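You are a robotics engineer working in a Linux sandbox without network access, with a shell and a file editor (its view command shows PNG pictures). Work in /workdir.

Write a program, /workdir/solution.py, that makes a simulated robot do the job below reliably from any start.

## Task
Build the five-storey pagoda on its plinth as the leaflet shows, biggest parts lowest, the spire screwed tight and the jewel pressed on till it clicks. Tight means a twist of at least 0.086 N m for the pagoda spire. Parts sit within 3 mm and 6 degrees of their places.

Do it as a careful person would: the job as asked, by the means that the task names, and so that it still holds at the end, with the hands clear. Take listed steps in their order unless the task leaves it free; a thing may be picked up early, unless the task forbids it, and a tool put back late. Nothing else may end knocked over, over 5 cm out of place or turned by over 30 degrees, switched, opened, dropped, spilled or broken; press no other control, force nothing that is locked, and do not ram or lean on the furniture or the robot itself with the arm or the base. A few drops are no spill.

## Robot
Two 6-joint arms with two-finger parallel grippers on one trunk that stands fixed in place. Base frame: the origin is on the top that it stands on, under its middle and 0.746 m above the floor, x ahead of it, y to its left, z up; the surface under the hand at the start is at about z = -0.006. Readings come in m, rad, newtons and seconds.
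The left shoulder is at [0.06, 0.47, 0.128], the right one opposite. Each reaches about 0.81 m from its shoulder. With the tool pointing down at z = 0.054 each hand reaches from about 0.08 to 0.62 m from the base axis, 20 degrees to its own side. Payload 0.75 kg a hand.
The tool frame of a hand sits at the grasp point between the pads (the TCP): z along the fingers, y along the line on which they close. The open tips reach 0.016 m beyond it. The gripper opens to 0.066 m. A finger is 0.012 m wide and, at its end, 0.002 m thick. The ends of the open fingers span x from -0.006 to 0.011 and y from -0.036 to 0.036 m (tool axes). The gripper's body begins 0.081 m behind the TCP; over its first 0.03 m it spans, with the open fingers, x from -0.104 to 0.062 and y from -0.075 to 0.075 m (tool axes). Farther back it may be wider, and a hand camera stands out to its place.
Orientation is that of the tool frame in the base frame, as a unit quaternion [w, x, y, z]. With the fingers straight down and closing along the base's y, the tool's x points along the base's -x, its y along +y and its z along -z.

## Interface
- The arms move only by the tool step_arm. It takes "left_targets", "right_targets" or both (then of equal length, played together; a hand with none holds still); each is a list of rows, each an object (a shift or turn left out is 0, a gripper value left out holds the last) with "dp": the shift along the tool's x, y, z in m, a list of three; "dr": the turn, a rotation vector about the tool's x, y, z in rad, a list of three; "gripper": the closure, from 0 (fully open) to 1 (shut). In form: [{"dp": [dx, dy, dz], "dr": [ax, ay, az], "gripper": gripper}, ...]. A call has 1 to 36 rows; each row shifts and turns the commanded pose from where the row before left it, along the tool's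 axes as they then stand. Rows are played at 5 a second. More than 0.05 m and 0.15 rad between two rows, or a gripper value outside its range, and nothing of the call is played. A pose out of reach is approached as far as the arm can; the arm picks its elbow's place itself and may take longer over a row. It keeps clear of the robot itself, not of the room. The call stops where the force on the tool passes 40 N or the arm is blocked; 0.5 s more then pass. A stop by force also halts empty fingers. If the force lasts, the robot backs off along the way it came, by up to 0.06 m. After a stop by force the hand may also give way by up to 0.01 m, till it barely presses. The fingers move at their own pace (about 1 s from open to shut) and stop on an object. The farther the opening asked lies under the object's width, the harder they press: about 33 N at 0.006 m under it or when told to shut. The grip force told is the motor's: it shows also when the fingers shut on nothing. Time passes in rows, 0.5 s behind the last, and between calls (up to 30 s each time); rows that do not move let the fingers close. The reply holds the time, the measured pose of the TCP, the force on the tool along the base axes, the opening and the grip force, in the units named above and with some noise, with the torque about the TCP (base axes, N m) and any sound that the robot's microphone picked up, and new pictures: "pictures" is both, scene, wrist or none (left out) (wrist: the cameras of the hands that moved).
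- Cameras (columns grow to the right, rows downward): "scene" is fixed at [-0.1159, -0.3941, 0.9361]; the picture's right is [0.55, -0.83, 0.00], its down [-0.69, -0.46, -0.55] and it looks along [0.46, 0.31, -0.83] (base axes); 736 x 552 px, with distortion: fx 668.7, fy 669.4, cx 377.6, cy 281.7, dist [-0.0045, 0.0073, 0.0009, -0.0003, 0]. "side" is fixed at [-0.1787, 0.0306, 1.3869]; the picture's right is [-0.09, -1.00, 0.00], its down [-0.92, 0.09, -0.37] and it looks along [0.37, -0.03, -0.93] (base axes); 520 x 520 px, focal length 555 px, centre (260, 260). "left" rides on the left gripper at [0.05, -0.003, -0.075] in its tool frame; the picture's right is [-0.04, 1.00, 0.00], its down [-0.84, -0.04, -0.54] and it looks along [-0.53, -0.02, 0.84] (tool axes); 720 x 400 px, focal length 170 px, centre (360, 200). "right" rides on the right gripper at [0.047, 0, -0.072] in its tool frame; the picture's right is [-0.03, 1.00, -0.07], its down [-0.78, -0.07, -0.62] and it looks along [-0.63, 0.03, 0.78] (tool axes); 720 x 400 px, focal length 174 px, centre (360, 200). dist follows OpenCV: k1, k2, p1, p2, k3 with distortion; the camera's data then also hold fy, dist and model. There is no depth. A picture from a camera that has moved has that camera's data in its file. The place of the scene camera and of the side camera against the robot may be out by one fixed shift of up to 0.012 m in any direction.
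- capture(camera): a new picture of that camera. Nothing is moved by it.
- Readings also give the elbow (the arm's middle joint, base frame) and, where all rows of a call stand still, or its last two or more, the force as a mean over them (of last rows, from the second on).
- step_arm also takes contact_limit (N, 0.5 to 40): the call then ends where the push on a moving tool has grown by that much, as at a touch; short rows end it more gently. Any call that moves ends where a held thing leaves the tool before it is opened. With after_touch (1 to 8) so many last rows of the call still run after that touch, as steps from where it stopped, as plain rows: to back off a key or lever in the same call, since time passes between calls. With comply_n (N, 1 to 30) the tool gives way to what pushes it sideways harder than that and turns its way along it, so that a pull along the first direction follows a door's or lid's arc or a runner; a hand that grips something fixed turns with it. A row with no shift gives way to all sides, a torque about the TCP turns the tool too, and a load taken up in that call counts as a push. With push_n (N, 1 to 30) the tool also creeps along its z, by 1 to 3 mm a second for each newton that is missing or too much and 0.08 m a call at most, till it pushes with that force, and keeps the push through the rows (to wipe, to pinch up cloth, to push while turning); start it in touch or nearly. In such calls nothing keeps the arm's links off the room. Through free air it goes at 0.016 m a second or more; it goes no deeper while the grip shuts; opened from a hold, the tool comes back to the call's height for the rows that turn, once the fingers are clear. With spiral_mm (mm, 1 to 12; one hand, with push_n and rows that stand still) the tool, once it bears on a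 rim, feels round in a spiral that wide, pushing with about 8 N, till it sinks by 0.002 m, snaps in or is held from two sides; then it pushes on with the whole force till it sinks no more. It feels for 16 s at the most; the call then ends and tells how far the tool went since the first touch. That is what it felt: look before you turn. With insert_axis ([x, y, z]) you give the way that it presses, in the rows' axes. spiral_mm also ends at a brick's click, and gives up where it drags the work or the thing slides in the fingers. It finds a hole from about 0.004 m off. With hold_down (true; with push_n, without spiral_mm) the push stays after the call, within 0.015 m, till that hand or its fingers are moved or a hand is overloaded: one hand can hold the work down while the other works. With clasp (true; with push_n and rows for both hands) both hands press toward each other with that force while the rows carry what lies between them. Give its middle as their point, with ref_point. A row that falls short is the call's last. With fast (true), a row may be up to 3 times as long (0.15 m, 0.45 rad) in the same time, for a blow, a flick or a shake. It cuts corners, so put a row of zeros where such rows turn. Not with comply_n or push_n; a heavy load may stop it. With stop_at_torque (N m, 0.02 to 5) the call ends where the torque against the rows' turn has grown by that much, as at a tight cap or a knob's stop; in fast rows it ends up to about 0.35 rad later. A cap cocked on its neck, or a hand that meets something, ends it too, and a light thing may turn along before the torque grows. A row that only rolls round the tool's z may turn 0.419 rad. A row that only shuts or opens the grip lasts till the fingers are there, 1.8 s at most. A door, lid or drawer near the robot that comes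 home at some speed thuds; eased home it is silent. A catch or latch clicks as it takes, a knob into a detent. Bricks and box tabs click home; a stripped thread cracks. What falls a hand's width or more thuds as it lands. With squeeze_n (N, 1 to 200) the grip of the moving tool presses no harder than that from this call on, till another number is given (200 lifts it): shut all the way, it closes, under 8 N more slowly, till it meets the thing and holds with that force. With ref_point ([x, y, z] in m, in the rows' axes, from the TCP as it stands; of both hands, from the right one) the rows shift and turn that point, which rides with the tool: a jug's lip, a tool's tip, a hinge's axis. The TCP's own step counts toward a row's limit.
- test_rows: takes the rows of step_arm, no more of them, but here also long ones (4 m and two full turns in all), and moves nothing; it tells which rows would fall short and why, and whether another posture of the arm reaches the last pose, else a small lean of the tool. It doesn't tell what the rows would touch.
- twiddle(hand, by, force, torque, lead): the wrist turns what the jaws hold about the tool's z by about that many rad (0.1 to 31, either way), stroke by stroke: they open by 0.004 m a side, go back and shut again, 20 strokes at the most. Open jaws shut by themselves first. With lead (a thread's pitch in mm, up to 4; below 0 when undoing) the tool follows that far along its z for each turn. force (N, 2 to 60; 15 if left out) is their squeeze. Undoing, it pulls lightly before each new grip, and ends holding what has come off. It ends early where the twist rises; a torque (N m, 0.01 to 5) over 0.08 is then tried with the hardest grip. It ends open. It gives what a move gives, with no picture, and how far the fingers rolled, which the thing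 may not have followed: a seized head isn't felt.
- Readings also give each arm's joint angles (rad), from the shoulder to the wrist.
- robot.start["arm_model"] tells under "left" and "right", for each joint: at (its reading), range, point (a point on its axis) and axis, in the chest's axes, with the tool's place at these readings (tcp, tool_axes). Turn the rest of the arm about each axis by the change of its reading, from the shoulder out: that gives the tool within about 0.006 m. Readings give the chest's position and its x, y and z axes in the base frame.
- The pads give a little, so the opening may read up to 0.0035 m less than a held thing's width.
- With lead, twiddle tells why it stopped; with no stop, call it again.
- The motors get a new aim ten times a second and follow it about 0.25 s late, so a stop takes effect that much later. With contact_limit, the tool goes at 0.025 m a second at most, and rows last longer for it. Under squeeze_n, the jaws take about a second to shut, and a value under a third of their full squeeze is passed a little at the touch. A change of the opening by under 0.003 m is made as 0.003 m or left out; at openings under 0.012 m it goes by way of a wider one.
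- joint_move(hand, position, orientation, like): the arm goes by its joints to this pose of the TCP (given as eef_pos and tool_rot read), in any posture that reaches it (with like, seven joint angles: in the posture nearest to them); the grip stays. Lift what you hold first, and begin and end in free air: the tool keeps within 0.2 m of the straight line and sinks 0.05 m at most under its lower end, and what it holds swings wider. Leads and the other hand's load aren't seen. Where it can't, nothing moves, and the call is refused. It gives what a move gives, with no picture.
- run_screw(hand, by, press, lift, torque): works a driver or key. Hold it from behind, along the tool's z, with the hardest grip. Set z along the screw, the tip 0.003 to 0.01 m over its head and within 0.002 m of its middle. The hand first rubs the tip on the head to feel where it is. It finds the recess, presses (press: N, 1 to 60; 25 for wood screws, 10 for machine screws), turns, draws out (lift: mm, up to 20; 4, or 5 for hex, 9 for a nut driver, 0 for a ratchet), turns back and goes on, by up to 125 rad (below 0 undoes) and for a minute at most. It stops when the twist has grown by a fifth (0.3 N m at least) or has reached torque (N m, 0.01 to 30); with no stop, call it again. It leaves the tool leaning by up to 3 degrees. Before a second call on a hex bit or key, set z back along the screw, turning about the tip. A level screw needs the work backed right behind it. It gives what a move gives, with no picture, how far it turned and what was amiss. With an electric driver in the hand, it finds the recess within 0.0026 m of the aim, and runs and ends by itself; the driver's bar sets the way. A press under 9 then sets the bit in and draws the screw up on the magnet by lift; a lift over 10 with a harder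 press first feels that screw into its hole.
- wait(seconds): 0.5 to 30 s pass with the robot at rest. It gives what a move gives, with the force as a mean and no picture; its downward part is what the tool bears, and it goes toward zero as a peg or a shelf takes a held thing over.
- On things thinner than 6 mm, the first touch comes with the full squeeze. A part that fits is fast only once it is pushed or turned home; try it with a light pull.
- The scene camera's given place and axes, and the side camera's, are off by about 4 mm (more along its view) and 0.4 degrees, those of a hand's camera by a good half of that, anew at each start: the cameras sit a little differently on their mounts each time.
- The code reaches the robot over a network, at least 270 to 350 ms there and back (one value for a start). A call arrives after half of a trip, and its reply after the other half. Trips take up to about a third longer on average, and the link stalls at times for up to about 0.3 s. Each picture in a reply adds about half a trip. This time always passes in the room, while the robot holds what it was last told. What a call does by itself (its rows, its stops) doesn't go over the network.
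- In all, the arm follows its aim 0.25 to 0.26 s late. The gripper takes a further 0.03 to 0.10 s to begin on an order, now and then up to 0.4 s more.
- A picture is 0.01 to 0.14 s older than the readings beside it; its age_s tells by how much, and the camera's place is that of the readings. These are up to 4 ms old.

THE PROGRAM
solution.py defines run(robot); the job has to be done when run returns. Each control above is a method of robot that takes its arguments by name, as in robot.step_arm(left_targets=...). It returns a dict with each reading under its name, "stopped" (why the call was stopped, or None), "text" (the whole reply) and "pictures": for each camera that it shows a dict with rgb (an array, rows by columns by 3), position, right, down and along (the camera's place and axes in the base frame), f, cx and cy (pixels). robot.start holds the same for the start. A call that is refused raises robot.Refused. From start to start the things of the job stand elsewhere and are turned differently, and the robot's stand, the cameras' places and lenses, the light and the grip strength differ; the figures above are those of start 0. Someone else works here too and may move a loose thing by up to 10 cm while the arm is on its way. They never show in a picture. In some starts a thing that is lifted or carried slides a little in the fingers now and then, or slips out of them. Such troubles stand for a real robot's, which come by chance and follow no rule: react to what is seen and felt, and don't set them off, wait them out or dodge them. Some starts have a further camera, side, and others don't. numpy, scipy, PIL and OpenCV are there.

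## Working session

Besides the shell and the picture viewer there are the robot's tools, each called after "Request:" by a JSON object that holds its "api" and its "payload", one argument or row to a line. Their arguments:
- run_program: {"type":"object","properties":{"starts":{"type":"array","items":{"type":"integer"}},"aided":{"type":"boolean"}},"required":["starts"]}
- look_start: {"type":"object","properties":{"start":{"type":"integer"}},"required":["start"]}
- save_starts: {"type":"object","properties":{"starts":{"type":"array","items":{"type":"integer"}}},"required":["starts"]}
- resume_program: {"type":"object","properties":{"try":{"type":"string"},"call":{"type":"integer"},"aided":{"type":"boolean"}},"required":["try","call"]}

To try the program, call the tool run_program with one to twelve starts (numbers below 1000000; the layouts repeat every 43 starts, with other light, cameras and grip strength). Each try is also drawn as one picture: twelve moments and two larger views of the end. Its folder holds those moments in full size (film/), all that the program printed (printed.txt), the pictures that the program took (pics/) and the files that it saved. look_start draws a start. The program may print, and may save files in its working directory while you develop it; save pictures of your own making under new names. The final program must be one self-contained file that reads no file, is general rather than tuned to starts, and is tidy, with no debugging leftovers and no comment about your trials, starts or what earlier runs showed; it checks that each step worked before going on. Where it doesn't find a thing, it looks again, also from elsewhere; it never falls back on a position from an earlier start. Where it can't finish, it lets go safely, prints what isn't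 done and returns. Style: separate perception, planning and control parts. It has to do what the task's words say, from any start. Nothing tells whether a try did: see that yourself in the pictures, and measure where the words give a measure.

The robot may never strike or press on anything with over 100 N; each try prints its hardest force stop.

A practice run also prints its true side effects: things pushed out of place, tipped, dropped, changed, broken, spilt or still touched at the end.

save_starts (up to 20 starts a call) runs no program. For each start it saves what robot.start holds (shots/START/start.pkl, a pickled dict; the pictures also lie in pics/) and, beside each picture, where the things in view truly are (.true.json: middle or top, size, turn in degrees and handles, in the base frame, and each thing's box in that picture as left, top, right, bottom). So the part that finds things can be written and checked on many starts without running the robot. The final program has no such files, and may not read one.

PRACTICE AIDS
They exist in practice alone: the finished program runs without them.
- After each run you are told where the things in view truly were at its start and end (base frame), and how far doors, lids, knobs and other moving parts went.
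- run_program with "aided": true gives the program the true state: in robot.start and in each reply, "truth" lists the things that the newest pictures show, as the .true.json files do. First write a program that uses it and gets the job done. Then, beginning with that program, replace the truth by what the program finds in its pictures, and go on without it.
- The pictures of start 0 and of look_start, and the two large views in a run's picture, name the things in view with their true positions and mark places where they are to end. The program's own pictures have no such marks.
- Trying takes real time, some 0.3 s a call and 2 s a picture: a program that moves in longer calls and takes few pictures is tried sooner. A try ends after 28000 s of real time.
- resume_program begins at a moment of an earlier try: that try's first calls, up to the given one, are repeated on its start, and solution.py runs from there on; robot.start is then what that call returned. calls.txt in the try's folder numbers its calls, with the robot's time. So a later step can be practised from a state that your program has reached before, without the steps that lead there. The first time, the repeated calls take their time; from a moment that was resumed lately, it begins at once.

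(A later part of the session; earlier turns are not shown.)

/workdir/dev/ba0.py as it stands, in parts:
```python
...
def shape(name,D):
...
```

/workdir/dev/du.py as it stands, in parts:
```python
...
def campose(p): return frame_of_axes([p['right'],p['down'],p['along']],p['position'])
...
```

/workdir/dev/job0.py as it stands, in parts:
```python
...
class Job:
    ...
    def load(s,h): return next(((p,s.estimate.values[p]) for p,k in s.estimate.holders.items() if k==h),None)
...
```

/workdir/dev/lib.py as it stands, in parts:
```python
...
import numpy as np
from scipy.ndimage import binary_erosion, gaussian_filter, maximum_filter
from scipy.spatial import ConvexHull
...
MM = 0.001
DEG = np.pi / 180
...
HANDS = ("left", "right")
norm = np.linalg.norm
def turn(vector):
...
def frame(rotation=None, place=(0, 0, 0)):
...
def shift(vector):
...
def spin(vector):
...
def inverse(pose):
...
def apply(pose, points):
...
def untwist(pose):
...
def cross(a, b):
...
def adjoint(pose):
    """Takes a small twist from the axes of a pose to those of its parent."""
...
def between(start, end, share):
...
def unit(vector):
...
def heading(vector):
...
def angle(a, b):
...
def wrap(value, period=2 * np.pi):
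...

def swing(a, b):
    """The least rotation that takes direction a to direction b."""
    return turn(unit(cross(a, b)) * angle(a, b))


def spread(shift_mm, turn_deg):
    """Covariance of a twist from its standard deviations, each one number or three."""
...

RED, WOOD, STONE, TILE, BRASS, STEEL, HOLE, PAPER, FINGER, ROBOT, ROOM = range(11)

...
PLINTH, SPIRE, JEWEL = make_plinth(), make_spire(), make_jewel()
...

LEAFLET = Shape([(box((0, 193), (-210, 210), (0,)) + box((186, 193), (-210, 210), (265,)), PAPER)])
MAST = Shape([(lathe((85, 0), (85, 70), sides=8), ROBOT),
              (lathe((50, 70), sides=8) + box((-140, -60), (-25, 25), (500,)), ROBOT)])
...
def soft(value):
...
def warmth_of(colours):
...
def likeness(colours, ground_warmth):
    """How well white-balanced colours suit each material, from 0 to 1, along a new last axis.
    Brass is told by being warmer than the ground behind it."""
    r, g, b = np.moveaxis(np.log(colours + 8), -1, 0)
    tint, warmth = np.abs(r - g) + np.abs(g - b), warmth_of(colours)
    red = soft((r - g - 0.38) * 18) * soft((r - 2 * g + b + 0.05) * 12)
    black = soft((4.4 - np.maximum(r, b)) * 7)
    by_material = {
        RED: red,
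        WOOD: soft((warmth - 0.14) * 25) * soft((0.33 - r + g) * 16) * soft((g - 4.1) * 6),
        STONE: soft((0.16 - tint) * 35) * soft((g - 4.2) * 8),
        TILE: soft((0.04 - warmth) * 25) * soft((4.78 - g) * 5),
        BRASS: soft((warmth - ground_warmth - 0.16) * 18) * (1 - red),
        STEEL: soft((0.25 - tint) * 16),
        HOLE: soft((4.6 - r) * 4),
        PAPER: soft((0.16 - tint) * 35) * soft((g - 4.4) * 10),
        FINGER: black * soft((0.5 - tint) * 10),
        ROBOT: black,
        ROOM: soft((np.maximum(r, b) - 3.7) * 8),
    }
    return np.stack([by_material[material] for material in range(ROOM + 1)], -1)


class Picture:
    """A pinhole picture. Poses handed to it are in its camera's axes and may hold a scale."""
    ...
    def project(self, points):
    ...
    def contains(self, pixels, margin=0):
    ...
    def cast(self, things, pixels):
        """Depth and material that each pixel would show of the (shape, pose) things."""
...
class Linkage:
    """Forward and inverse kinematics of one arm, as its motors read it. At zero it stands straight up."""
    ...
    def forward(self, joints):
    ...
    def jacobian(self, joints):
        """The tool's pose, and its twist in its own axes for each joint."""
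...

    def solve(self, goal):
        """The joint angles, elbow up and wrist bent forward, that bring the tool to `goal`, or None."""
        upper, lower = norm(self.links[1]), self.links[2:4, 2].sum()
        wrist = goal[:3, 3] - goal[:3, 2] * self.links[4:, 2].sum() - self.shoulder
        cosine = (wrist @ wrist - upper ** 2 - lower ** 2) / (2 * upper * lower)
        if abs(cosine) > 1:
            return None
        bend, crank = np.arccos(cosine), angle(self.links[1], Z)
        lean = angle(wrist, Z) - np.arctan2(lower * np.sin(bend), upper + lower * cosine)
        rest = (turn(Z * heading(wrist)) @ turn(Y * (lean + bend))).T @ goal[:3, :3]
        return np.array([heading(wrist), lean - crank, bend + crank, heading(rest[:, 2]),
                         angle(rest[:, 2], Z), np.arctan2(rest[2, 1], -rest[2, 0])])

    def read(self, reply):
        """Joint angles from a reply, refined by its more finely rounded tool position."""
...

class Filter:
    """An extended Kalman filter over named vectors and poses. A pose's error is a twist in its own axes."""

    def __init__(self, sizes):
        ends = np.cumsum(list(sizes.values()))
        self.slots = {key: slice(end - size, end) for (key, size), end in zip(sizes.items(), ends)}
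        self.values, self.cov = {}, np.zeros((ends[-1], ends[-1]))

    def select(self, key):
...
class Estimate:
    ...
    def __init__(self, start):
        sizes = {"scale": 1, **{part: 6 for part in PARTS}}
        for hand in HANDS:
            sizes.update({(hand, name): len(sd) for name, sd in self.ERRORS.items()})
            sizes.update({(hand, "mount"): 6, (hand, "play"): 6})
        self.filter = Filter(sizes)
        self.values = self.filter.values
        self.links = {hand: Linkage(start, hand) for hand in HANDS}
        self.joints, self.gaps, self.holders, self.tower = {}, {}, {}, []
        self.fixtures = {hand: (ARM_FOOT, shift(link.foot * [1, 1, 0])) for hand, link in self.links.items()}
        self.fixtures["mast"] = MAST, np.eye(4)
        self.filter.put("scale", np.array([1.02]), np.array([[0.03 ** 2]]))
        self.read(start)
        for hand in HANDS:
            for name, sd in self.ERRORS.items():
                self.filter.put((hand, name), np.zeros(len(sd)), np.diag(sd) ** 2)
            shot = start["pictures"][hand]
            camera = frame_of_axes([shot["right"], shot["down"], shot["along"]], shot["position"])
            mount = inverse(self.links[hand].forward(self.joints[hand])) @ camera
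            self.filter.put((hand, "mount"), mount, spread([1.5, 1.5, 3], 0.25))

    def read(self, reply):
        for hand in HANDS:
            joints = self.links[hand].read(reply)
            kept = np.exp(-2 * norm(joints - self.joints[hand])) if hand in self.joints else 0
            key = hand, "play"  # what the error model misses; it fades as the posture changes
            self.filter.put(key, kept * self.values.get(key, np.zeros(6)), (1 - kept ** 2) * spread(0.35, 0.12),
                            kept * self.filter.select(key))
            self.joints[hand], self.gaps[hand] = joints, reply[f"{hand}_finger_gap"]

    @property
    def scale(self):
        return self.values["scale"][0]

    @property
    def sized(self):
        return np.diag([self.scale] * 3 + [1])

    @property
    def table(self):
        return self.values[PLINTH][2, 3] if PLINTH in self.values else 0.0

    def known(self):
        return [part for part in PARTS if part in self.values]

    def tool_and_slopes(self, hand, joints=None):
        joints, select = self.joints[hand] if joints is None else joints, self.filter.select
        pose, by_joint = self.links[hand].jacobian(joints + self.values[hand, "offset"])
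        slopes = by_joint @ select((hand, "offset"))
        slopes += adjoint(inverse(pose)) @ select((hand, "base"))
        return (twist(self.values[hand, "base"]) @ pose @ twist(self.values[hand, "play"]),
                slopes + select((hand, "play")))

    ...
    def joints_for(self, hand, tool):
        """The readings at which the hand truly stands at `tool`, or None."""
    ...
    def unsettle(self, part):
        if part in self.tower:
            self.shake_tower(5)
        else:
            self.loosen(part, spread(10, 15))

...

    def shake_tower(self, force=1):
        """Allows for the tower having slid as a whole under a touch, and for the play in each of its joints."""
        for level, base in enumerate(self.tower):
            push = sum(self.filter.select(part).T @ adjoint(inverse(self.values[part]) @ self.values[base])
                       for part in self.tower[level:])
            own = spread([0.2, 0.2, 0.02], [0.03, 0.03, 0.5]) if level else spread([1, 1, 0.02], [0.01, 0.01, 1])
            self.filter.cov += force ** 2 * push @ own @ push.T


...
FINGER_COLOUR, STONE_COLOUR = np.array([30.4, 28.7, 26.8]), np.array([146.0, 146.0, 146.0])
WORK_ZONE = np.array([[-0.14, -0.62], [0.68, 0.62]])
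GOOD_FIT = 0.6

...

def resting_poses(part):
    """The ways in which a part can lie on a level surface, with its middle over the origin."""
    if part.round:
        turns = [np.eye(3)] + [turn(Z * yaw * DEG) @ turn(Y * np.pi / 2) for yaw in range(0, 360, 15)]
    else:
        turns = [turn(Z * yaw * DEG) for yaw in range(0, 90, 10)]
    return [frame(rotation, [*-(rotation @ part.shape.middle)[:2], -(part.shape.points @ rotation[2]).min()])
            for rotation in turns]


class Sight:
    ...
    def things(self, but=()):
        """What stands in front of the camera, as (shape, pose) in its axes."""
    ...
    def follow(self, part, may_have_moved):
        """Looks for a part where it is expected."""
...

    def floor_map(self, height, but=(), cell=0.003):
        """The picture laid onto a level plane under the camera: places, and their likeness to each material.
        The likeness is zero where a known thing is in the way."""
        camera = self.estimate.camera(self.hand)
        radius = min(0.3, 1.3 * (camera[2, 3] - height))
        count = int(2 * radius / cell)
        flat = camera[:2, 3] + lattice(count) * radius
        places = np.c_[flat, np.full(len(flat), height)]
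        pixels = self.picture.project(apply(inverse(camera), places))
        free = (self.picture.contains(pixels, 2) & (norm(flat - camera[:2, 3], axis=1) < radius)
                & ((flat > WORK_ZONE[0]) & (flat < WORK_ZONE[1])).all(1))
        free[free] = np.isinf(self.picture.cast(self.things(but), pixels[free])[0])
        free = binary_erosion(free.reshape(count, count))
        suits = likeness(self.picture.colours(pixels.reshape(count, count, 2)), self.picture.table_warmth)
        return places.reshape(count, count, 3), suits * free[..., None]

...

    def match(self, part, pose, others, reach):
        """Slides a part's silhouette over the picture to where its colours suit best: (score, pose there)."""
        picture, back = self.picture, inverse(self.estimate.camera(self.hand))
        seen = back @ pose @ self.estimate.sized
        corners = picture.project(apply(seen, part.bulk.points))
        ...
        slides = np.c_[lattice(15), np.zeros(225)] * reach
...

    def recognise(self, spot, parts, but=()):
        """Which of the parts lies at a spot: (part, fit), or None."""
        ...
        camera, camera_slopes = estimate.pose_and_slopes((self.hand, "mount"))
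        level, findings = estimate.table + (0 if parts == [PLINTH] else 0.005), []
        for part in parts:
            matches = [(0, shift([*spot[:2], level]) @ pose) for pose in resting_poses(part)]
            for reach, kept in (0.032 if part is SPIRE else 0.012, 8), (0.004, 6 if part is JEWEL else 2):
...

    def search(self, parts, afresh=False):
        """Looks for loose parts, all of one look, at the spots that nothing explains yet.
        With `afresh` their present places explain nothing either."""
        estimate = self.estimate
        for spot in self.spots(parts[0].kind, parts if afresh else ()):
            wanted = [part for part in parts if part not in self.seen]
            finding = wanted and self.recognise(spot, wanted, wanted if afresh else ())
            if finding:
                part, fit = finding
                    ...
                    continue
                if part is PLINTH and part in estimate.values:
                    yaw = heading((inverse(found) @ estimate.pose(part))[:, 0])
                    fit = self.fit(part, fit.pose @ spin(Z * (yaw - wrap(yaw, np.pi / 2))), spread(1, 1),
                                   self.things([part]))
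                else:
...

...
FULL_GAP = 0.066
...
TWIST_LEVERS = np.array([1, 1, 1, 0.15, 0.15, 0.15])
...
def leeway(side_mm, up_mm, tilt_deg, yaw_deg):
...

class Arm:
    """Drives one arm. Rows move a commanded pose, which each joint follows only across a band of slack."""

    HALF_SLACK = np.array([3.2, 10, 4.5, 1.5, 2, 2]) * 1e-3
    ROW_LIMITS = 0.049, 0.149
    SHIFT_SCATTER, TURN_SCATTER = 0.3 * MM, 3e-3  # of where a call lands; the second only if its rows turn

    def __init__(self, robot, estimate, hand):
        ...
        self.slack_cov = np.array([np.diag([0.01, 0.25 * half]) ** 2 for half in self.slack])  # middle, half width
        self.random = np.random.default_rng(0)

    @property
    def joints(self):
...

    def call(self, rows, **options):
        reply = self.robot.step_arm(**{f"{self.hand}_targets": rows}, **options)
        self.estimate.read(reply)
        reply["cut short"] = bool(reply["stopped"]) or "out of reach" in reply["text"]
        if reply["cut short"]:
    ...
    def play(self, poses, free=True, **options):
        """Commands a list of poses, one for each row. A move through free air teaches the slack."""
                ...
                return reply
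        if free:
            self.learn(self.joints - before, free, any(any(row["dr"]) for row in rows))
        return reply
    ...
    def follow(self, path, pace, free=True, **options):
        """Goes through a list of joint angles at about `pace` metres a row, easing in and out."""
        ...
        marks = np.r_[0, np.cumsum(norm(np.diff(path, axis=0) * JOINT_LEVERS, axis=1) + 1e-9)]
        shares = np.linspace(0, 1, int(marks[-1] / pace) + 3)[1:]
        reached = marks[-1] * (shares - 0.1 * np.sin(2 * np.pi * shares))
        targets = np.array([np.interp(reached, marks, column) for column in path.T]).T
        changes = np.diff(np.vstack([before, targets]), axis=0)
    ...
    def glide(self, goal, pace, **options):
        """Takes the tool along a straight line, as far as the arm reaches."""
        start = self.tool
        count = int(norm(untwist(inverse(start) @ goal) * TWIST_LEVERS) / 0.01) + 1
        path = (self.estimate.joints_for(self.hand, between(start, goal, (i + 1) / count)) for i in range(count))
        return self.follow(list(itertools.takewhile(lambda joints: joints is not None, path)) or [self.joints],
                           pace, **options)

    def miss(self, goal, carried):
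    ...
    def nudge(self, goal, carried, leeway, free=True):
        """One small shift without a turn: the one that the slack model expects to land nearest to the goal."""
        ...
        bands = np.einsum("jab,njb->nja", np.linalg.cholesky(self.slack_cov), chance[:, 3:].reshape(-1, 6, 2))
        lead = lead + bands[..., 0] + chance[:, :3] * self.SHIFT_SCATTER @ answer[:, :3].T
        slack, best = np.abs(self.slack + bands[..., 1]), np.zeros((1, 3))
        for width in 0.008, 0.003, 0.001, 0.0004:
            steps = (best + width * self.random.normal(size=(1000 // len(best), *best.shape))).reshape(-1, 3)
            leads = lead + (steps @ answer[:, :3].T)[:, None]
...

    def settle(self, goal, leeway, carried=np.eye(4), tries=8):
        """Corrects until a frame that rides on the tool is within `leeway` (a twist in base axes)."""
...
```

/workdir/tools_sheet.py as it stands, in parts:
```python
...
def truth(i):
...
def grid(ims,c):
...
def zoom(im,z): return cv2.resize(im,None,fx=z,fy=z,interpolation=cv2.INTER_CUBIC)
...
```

```bash
cd /workdir && python3 - <<'E'
import sys; sys.path.insert(0,'dev')
from du import *
ims=[]
for i in range(43):
    T=truth(i); z=T['pagoda plinth']['foot_top_z'][0]; b=T.get('storey board'); sp=T.get('pagoda spire'); j=T.get('spire jewel')
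    def rel(t):
        if not t: return None
        d=turn(-Z*b['yaw']*DEG)@(np.array(t['centre'])-b['centre']); return '(%4d,%4d) z%2d t%3d y%4d'%(d[0]*1000,d[1]*1000,(t['centre'][2]-z)*1000+.5,t['tilt'],wrap(t['yaw']-b['yaw'],360))
    print(i,(np.array(b['size'])*1000).astype(int),rel(sp),rel(j))
    if i<12:
        sh=load(i)['pictures']['scene']; P=Picture(sh); u=P.project(apply(inverse(campose(sh)),np.array(b['centre']))).astype(int)
        im=np.pad(sh['rgb'],((200,200),(200,200),(0,0)))[u[1]+65:u[1]+335,u[0]+50:u[0]+350]; ims.append(zoom(im,1.25))
cv2.imwrite('view/a.png',grid(ims,4)[...,::-1])
E
```

```text
0 [269 251  15] (  27,  96) z15 t 94 y -78 (  86, -98) z16 t  0 y -89
1 [270 252  15] ( 156,  23) z 8 t 94 y  14 ( 163,-112) z 6 t 90 y-175
2 [275 256  15] ( 131, -35) z17 t 95 y  95 ( 132,-109) z15 t 90 y  74
3 [274 255  15] ( 137,  48) z16 t 94 y -80 (  89,-168) z 7 t 90 y 178
4 [277 258  15] ( 124,  39) z16 t 94 y  83 ( 131,-118) z14 t 90 y-115
5 [279 260  15] (  89, 175) z 9 t 94 y -84 ( 133,-144) z 7 t 90 y -19
6 [274 255  15] ( 111, -37) z16 t 95 y-145 ( 116,-102) z17 t  0 y 177
7 [274 256  15] (  30,  91) z16 t 95 y  40 ( 127, -78) z14 t 90 y-168
8 [273 254  15] ( 130, -21) z16 t 94 y  91 ( 148,-120) z 6 t 90 y  19
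9 [274 255  15] ( 123, -70) z15 t 94 y 146 ( 134,-164) z 6 t 90 y -35
10 [289 269  16] ( 113,  96) z17 t 95 y 137 ( 151,-153) z 7 t 90 y   2
11 [285 266  16] ( 163, -32) z13 t 85 y 100 ( 155,-105) z 7 t 90 y-122
12 [283 264  16] (  83, 106) z16 t 94 y -81 ( 103, -63) z17 t  0 y -40
13 [281 261  15] ( 103, 100) z17 t 95 y-113 (  98,-112) z15 t 90 y-102
14 [271 252  15] ( 121,  77) z16 t 94 y-165 ( 109,-182) z 7 t 90 y  38
15 [278 259  15] ( 102, -41) z16 t 94 y-159 ( 130,-111) z14 t 90 y-153
16 [282 263  16] ( 109,  67) z16 t 94 y-173 (  94,-152) z 6 t 90 y-130
17 [274 256  15] (   7,  70) z16 t 95 y-103 ( 109,-184) z 7 t 90 y  58
18 [268 250  15] (  89,   4) z42 t  0 y 136 ( 105,-174) z 7 t 90 y-131
19 [272 253  15] ( 170,  39) z 8 t 94 y 168 (  44,-192) z 7 t 90 y 115
20 [283 264  16] ( 168,   0) z10 t 90 y-129 ( 130, -75) z15 t 90 y-132
21 [268 249  15] ( 111,  56) z15 t 94 y-149 ( 152,-188) z 6 t 90 y-149
22 [277 258  15] ( 155, -28) z 8 t 94 y   9 ( 125,-184) z 7 t 90 y-144
23 [280 261  15] ( 173,  12) z 8 t 94 y -32 ( 162, -40) z 6 t 90 y-153
24 [269 251  15] ( 156, -44) z 8 t 94 y -12 ( 119,-178) z 6 t 90 y-119
25 [284 265  16] ( 151, -19) z14 t107 y  47 ( 141, -85) z14 t 90 y  99
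26 [274 255  15] ( 181,  68) z 9 t 95 y  70 ( 141,-183) z 7 t 90 y  96
27 [270 251  15] ( 145,  77) z13 t106 y -54 ( 119,-122) z14 t 90 y -80
28 [270 252  15] ( 164,  17) z 8 t 94 y -14 ( 164, -78) z 7 t 90 y 170
29 [282 263  16] ( 109, -43) z16 t 94 y-110 ( 147, -99) z 6 t 90 y -28
30 [286 267  16] ( 107, 188) z 9 t 95 y 178 ( 119,-107) z17 t  0 y  86
31 [282 262  16] ( 157, -30) z 9 t 94 y   0 ( 123,-168) z 7 t 90 y -62
32 [273 254  15] ( 168,  13) z 9 t 95 y  78 ( 107,-163) z 7 t 90 y  24
33 [268 249  15] ( 109, 165) z 8 t 94 y -76 ( 170,-113) z 7 t 90 y -86
34 [277 258  15] (  98,  57) z16 t 94 y-125 (  92,-107) z14 t 90 y-176
35 [279 259  15] ( 132,  81) z16 t 94 y 120 ( 133,-167) z 7 t 90 y-180
36 [269 250  15] ( 135, -25) z15 t 81 y -74 ( 124,-146) z 6 t 90 y-134
37 [272 253  15] ( 111,  70) z16 t 95 y-152 ( 113,-174) z 7 t 90 y  86
38 [268 249  15] ( -62, 130) z15 t 96 y  19 ( 130,-166) z 6 t 90 y  -2
39 [269 250  15] ( 150,   8) z12 t 85 y -50 ( 168,-186) z 6 t 90 y  64
40 [286 266  16] ( 117,  33) z17 t 94 y-161 ( 135,-128) z15 t 90 y -70
41 [271 253  15] (  58, 148) z12 t102 y   7 (  80,-177) z 7 t 90 y 158
42 [282 263  16] (  97,  80) z16 t 95 y-151 ( 114,-169) z 7 t 90 y  93
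```

View /workdir/view/a.png

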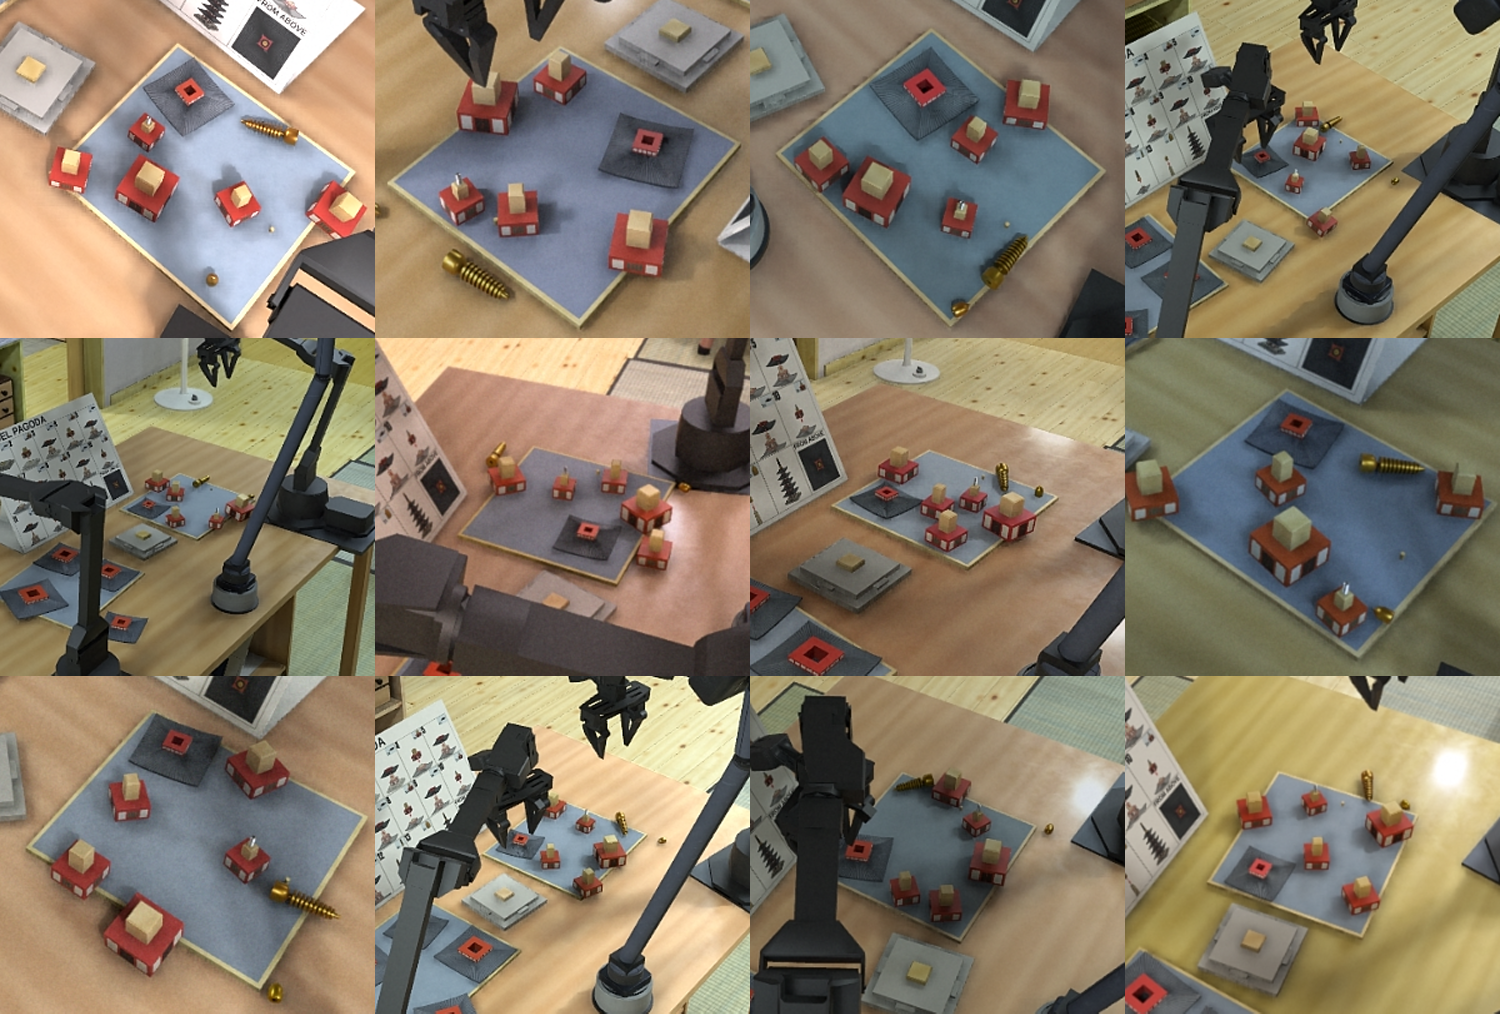

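```bash
cd /workdir
python3 - <<'E'
import sys; sys.path.insert(0,'dev')
from du import *
for run in ('005_start0','007_start1','007_start8','007_start10'):
    L=pickle.load(open('runs/%s/log.pkl'%run,'rb')); st=load(int(run.split('start')[1]))
    for h in HANDS:
        K=Linkage(st,h); prev=None; D=[]
        for tag,r in L:
            if h+'_joint angles' not in r: continue
            q=K.read(r); P,J=K.jacobian(q); B=adjoint(frame(P[:3,:3]))@J; tau=B.T@np.r_[r[h+'_ft_force'],r[h+'_wrist_torque']]
            if prev is not None: D.append((q-prev,tau))
            prev=q
        D=np.array(D); print(run,h,len(D),np.array([np.median((-np.sign(D[:,0,i])*D[:,1,i])[np.abs(D[:,0,i])>.01]) if (np.abs(D[:,0,i])>.01).any() else 0 for i in range(6)]))
print(K.limits.T,K.links,K.foot,K.shoulder)
E
```

```text
005_start0 left 48 [ 0.04  0.14  0.83  0.02 -0.32 -0.01]
005_start0 right 48 [ 0.04 -0.01  0.73  0.03 -0.16 -0.01]
007_start1 left 49 [-0.04  0.04  1.01  0.03 -0.42  0.01]
007_start1 right 49 [ 0.11  0.    0.74  0.01 -0.14  0.  ]
007_start8 left 49 [ 0.06  0.05  0.83  0.03 -0.31 -0.01]
007_start8 right 49 [-0.02  0.12  0.69 -0.02 -0.03 -0.  ]
007_start10 left 49 [ 0.07  0.08  0.89  0.03 -0.23  0.  ]
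007_start10 right 49 [ 0.09  0.07  0.75  0.04 -0.36  0.01]
[[-3.05 -1.82  0.03 -3.05 -1.83 -3.05]
 [ 3.05  1.22  3.11  3.05  2.2   3.05]] [[0.   0.   0.05]
 [0.06 0.   0.3 ]
 [0.   0.   0.2 ]
 [0.   0.   0.1 ]
 [0.   0.   0.1 ]
 [0.   0.   0.1 ]] [ 0.06 -0.47  0.08] [ 0.06 -0.47  0.13]
```

```bash
cd /workdir && python3 - <<'E'
import sys; sys.path.insert(0,'dev')
from du import *
for run in ('005_start0','007_start1','007_start8','007_start10'):
    L=pickle.load(open('runs/%s/log.pkl'%run,'rb')); st=load(int(run.split('start')[1]))
    for h in HANDS:
        K=Linkage(st,h); prev=None; D=[]
        for tag,r in L:
            if h+'_joint angles' not in r: continue
            q=K.read(r); P,J=K.jacobian(q); B=adjoint(frame(P[:3,:3]))@J
            if prev is not None and (np.abs(q-prev)>.004).sum()>=5: D.append((np.sign(q-prev),B,np.array(r[h+'_ft_force'])))
            prev=q
        out=[]
        for nm,M in (('full',lambda B:np.linalg.inv(B.T)[:3]),('pinv',lambda B:np.linalg.pinv(B[:3].T))):
            A=np.vstack([-M(B)*s for s,B,F in D]); b=np.concatenate([F for s,B,F in D]); x=np.linalg.lstsq(A[:,:5],b,rcond=None)[0]; out.append((nm,x,round((A[:,:5]@x-b).std(),2)))
        print(run,h,len(D),*[str(a) for o in out for a in o],'maxFz',max(abs(F[2]) for s,B,F in D))
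E
```

```text
005_start0 left 10 full [0.04 0.56 0.33 0.02 0.04] 0.6 pinv [-0.03  0.13  1.19 -0.07  0.05] 0.7 maxFz 1.6
005_start0 right 30 full [ 0.06  0.32  0.31 -0.03  0.1 ] 0.84 pinv [0.07 0.14 0.89 0.24 0.16] 0.93 maxFz 2.9
007_start1 left 16 full [ 0.03  0.35  0.49 -0.01  0.05] 0.71 pinv [0.04 0.34 1.38 0.16 0.15] 0.86 maxFz 2.3
007_start1 right 19 full [ 0.1   0.35  0.36 -0.89  0.01] 1.07 pinv [0.14 0.17 1.21 0.12 0.05] 1.2 maxFz 2.6
007_start8 left 16 full [ 0.07  0.28  0.49  0.03 -0.04] 0.8 pinv [ 0.12  0.32  1.07  0.14 -0.02] 0.8 maxFz 2.8
007_start8 right 20 full [-0.    0.36  0.25 -0.03  0.07] 1.21 pinv [-0.03  0.31  1.01 -0.04  0.18] 1.19 maxFz 2.5
007_start10 left 16 full [ 0.06  0.41  0.36 -0.03  0.06] 0.87 pinv [ 0.08  0.37  0.95 -0.01  0.22] 1.03 maxFz 2.9
007_start10 right 23 full [ 0.06  0.34  0.36 -0.36  0.06] 0.96 pinv [0.03 0.26 1.15 0.   0.04] 1.09 maxFz 2.3
```

```bash
cd /workdir && cp -r src dev/src_old && cp dev/lib.py dev/lib_old.py && python3 - <<'E'
import re
def sub(f,a,b,n=1):
    s=open('src/'+f).read(); assert s.count(a)>=1,(f,a); open('src/'+f,'w').write(s.replace(a,b) if n==0 else s.replace(a,b,n))
sub('00_geometry.py','''def swing(a, b):
    """The least rotation that takes direction a to direction b."""
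    return turn(unit(cross(a, b)) * angle(a, b))


''','')
sub('00_geometry.py','from scipy.ndimage import binary_erosion,','from scipy.ndimage import binary_dilation, binary_erosion,')
sub('10_shapes.py','PAPER, FINGER, ROBOT, ROOM = range(11)','PAPER, FELT, FINGER, ROBOT, ROOM = range(12)')
sub('10_shapes.py','LEAFLET = Shape','BOARD_HEIGHT = 7.6 * MM\nLEAFLET = Shape')
sub('20_vision.py','        FINGER: black','        FELT: soft((-0.05 - warmth) * 30),\n        FINGER: black')
sub('30_estimate.py','class Filter:','''GROUND_CELL = 0.002
GROUND = np.moveaxis(np.mgrid[-0.1:0.66:GROUND_CELL, -0.62:0.62:GROUND_CELL], 0, -1)


class Filter:''')
sub('30_estimate.py','''        self.fixtures["mast"] = MAST, np.eye(4)
''','''        self.fixtures["mast"] = MAST, np.eye(4)
        self.felt = np.zeros(GROUND.shape[:2], bool)
''')
sub('30_estimate.py','''    def known(self):''','''    @property
    def boards(self):
        """The ground cells that a board covers: its felt and the rim round that."""
        return binary_dilation(binary_erosion(self.felt, iterations=2), iterations=4)

    def held_by(self, hand):
        return next((part for part, holder in self.holders.items() if holder == hand), None)

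    def known(self):''')
sub('30_estimate.py','''            self.shake_tower(5)''','''            self.shake_tower(slide=50)''')
s=open('src/30_estimate.py').read()
s=s[:s.index('    def shake_tower')]+'''    def shake_tower(self, slide=1.0, wind=0.5):
        """Allows for the tower having slid as a whole under a touch, and for the play in each of its joints."""
        for level, base in enumerate(self.tower):
            push = sum(self.filter.select(part).T @ adjoint(inverse(self.values[part]) @ self.values[base])
                       for part in self.tower[level:])
            own = (spread([0.15, 0.15, 0.02], [0.03, 0.03, wind]) if level
                   else spread([slide, slide, 0.02], [0.01, 0.01, slide]))
            self.filter.cov += push @ own @ push.T

    def winding(self, part):
        """How far a square part of the tower is turned against the plinth."""
        return wrap(heading(self.pose(part)[:, 0]) - heading(self.pose(PLINTH)[:, 0]), np.pi / 2)

    def wind_tower(self, top):
        """Expects the tower to be wound evenly within its play, with the top roof at the angle `top`."""
        squares = [part for part in self.tower if not part.round]
        for part, share in zip(squares, np.linspace(0, 1, len(squares))):
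            self.values[part] = self.values[part] @ spin(Z * (top * share - self.winding(part)))
        self.shake_tower(wind=0.8)

    def seat(self, yaw=0.0):
        """Where the next part belongs: on the tower's top, square with the plinth but for `yaw`."""
        top = self.tower[-1]
        return frame(turn(Z * (heading(self.pose(PLINTH)[:, 0]) + (0 if top.round else self.winding(top)) + yaw)),
                     apply(self.pose(top), Z * top.seat * self.scale))
'''
open('src/30_estimate.py','w').write(s)

sub('35_sight.py','WORK_ZONE = np.array([[-0.14, -0.62], [0.68, 0.62]])\n','')
sub('35_sight.py','''def resting_poses(part):
    """The ways in which a part can lie on a level surface, with its middle over the origin."""
    if part.round:
        turns = [np.eye(3)] + [turn(Z * yaw * DEG) @ turn(Y * np.pi / 2) for yaw in range(0, 360, 15)]
    else:
        turns = [turn(Z * yaw * DEG) for yaw in range(0, 90, 10)]
''','''def resting_poses(part, tumbled):
    """The ways in which a part can rest on a level surface, with its middle over the origin."""
    turns = [turn(Z * yaw * DEG) for yaw in range(0, 1 if part.round else 90, 10)]
    if part.round or (tumbled and part.kind == "storey"):
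        turns += [turn(Z * yaw * DEG) @ turn(Y * np.pi / 2) for yaw in range(0, 360, 15)]
''')
s=open('src/35_sight.py').read()
a=s.index('    def floor_map'); b=s.index('    def match')
s=s[:a]+'''    def ground_view(self, height, but=()):
        """The picture laid onto the ground cells at some height: their colours, and which of them it shows
        with no known thing in the way."""
        camera = self.estimate.camera(self.hand)
        places = np.dstack([GROUND, np.full(GROUND.shape[:2], height)])
        seen = apply(inverse(camera), places)
        pixels = self.picture.project(seen)
        free = (self.picture.contains(pixels, 2) & (seen[..., 2] > 0.02)
                & (norm(GROUND - camera[:2, 3], axis=2) < min(0.3, 1.3 * (camera[2, 3] - height))))
        free[free] = np.isinf(self.picture.cast(self.things(but), pixels[free])[0])
        return self.picture.colours(pixels), binary_erosion(free, iterations=2)

    def map_boards(self):
        colours, free = self.ground_view(self.estimate.table + BOARD_HEIGHT)
        self.estimate.felt[free] = likeness(colours[free], 0)[:, FELT] > 0.5

    def table_warmths(self):
        colours, free = self.ground_view(self.estimate.table)
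        suits = likeness(colours[free], 0)
        return warmth_of(colours[free][suits[:, [RED, FELT, PAPER, ROBOT]].max(1, initial=0) < 0.3])

    def spots(self, part, but=()):
        """Places that look like this kind of part and that no known thing explains, best first."""
        height = self.level_of(part) + (0.005 if part.round else 0.02)
        colours, free = self.ground_view(height, but)
        suits = likeness(colours[free], self.picture.table_warmth)

        def share(material, blur):
            image = np.zeros(free.shape, np.float32)
            image[free] = suits[:, material]
            return gaussian_filter(image, blur / GROUND_CELL)

        if part is PLINTH:
            response = 1.5 * (1.4 * share(STONE, 0.027) - 0.9 * share(STONE, 0.009)) * share(WOOD, 0.009)
        else:
            response = share(BRASS if part.round else RED, 0.0045 if part is JEWEL else 0.014)
        peaks = (response == maximum_filter(response, 13)) & (response > 0.12)
        return [np.r_[place, height] for place in GROUND[peaks][np.argsort(-response[peaks])][:8]]

    def level_of(self, part):
        """About how high a part's foot is: in the tower, or else on the table or on a board."""
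        if part in self.estimate.tower:
            return self.estimate.pose(part)[2, 3]
        return self.estimate.table + (0 if part is PLINTH else 0.6 * BOARD_HEIGHT)

'''+s[b:]
s=s.replace("level, findings = estimate.table + (0 if parts == [PLINTH] else 0.005), []","level, findings = self.level_of(parts[0]), []")
s=s.replace("for pose in resting_poses(part)]","for pose in resting_poses(part, len(parts) == 1)]")
s=s.replace('''    def search(self, parts, afresh=False):
        """Looks for loose parts, all of one look, at the spots that nothing explains yet.
        With `afresh` their present places explain nothing either."""
        estimate = self.estimate
        for spot in self.spots(parts[0].kind, parts if afresh else ()):
            wanted = [part for part in parts if part not in self.seen]
            finding = wanted and self.recognise(spot, wanted, wanted if afresh else ())
''','''    def search(self, parts, doubted=()):
        """Looks for parts, all of one look, at the spots that no known thing explains but the doubted ones."""
        estimate = self.estimate
        for spot in self.spots(parts[0], doubted):
            wanted = [part for part in parts if part not in self.seen]
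            finding = wanted and self.recognise(spot, wanted, doubted)
''').replace("if part is PLINTH and part in estimate.values:","if part in estimate.tower:").replace("""spread(1, 1),
                                   self.things([part]))""","""spread(1, 1),
                                   self.things(doubted))""")
open('src/35_sight.py','w').write(s)

f='50_control.py'
sub(f,'class Arm:','''class Setback(Exception):
    """A step did not work out."""


def timing(length, pace):
    """How far along a way each row gets, speeding up to `pace` metres a row and slowing down again."""
    for count in itertools.count(2):
        steps = np.minimum(pace, 0.003 + 0.007 * np.minimum(np.arange(count), np.arange(count)[::-1]))
        if steps.sum() >= length:
            return np.cumsum(steps) * length / steps.sum()


class Arm:''')
sub(f,'''    ROW_LIMITS''','''    FRICTION = np.array([0.07, 0.4, 0.38, 0.04, 0.06, 0.04])  # N m, as it shows in the force readings
    STIFFNESS = np.array([85, 300, 230, 85, 200, 20])  # N m a radian
    ROW_LIMITS''')
sub(f,'''        self.random = np.random.default_rng(0)
''','''        self.random = np.random.default_rng(0)
        self.lift, self.sounds = 0.0, ""
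''')
sub(f,'''    def call(self, rows, **options):
        reply = self.robot.step_arm(**{f"{self.hand}_targets": rows}, **options)
        self.estimate.read(reply)
''','''    @property
    def bearing(self):
        """How hard something pushes the tool up, beyond what the joints' friction can account for."""
        pose, slopes = self.link.jacobian(self.joints)
        return self.lift - np.abs(np.linalg.solve(slopes, np.r_[pose[2, :3], 0, 0, 0])) @ self.FRICTION

    def call(self, rows, **options):
        try:
            reply = self.robot.step_arm(**{f"{self.hand}_targets": rows}, **options)
        except self.robot.Refused as refusal:
            raise Setback(f"a move was refused ({refusal})") from refusal
        self.estimate.read(reply)
        self.lift = reply[f"{self.hand}_ft_force"][2]
        self.sounds += reply.get("heard") or ""
''')
sub(f,'''        shares = np.linspace(0, 1, int(marks[-1] / pace) + 3)[1:]
        reached = marks[-1] * (shares - 0.1 * np.sin(2 * np.pi * shares))
        targets = np.array([np.interp(reached, marks, column) for column in path.T]).T''','''        targets = np.array([np.interp(timing(marks[-1], pace), marks, column) for column in path.T]).T''')
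sub(f,'''        start = self.tool
        count = int(norm(untwist(inverse(start) @ goal) * TWIST_LEVERS) / 0.01) + 1
        path = (self.estimate.joints_for(self.hand, between(start, goal, (i + 1) / count)) for i in range(count))
        return self.follow(list(itertools.takewhile(lambda joints: joints is not None, path)) or [self.joints],
                           pace, **options)
''','''        start, path = self.tool, [self.joints]
        count = int(norm(untwist(inverse(start) @ goal) * TWIST_LEVERS) / 0.01) + 1
        for share in np.arange(1, count + 1) / count:
            joints = self.estimate.joints_for(self.hand, between(start, goal, share))
            if joints is None or not self.link.allows(joints, 0.02) or np.abs(joints - path[-1]).max() > 1:
                break
            path.append(joints)
        return self.follow(path, pace, **options)
''')
sub(f,'''        lead = lead + bands[..., 0] + chance[:, :3] * self.SHIFT_SCATTER @ answer[:, :3].T
        slack, best = np.abs(self.slack + bands[..., 1]), np.zeros((1, 3))
''','''        slack, best = np.abs(self.slack + bands[..., 1]), np.zeros((1, 3))
        lead = np.clip(lead + bands[..., 0], -slack, slack) + chance[:, :3] * self.SHIFT_SCATTER @ answer[:, :3].T
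''')
s=open('src/'+f).read()
s=s[:s.index('    def settle')]+'''    def settle(self, goal, leeway, carried=np.eye(4), tries=5):
        """Corrects until a frame that rides on the tool is within `leeway` (a twist in base axes), or is borne."""
        for _ in range(tries):
            miss = self.miss(goal, carried) / leeway
            if max(norm(miss[:3]), norm(miss[3:])) < 1 or self.bearing > 2.5:
                return
            if norm(miss[3:]) < 1:
                self.nudge(goal, carried, leeway)
            else:
                self.glide(goal, 0.005)

    def lower(self, goal, carried, lowest, step):
        """Goes straight down over a goal, step by step, till something bears the tool or it is at the height
        `lowest`. Gives the height over the goal that is left."""
        height = -self.miss(goal, carried)[2]
        for _ in range(int((height - lowest) / step) + 8):
            if height < lowest:
                break
            aim = shift(Z * max(lowest - 0.002, height - step)) @ goal
            reply = self.nudge(aim, carried, leeway(0.5, 0.8, 1.2, 1.2), free=False)
            before, height = height, -self.miss(goal, carried)[2]
            if reply["cut short"] or self.bearing > (1.8 if before - height < 0.7 * MM else 6):
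                break
        return height

    def press(self, goal, carried, more):
        """Presses down harder by `more` newtons, and stays over the goal while the joints give."""
        slopes = adjoint(frame((self.tool @ carried)[:3, :3]) @ inverse(carried)) @ self.link.jacobian(self.joints)[1]
        change = (0.8 * np.linalg.solve(slopes, self.miss(goal, carried) * [1, 1, 0, 1, 1, 1])
                  - more * slopes[2] / self.STIFFNESS)
        aim = self.link.solve(self.command)
        return self.play([self.link.forward(aim + change * share) for share in (0.5, 1)], free=False)

    def open_to(self, gap):
        return self.call([{"gripper": float(np.clip(1 - gap / FULL_GAP, 0, 1))}])
'''
s=s.replace("        if free:\n            self.learn","        if free and self.bearing < 2.5:\n            self.learn")
open('src/'+f,'w').write(s)
sub('25_arm.py','''    def solve(self, goal):''','''    def allows(self, joints, margin):
        return ((joints > self.limits[:, 0] + margin) & (joints < self.limits[:, 1] - margin)).all()

    def solve(self, goal):''')
E
```

```text
(no output)
```

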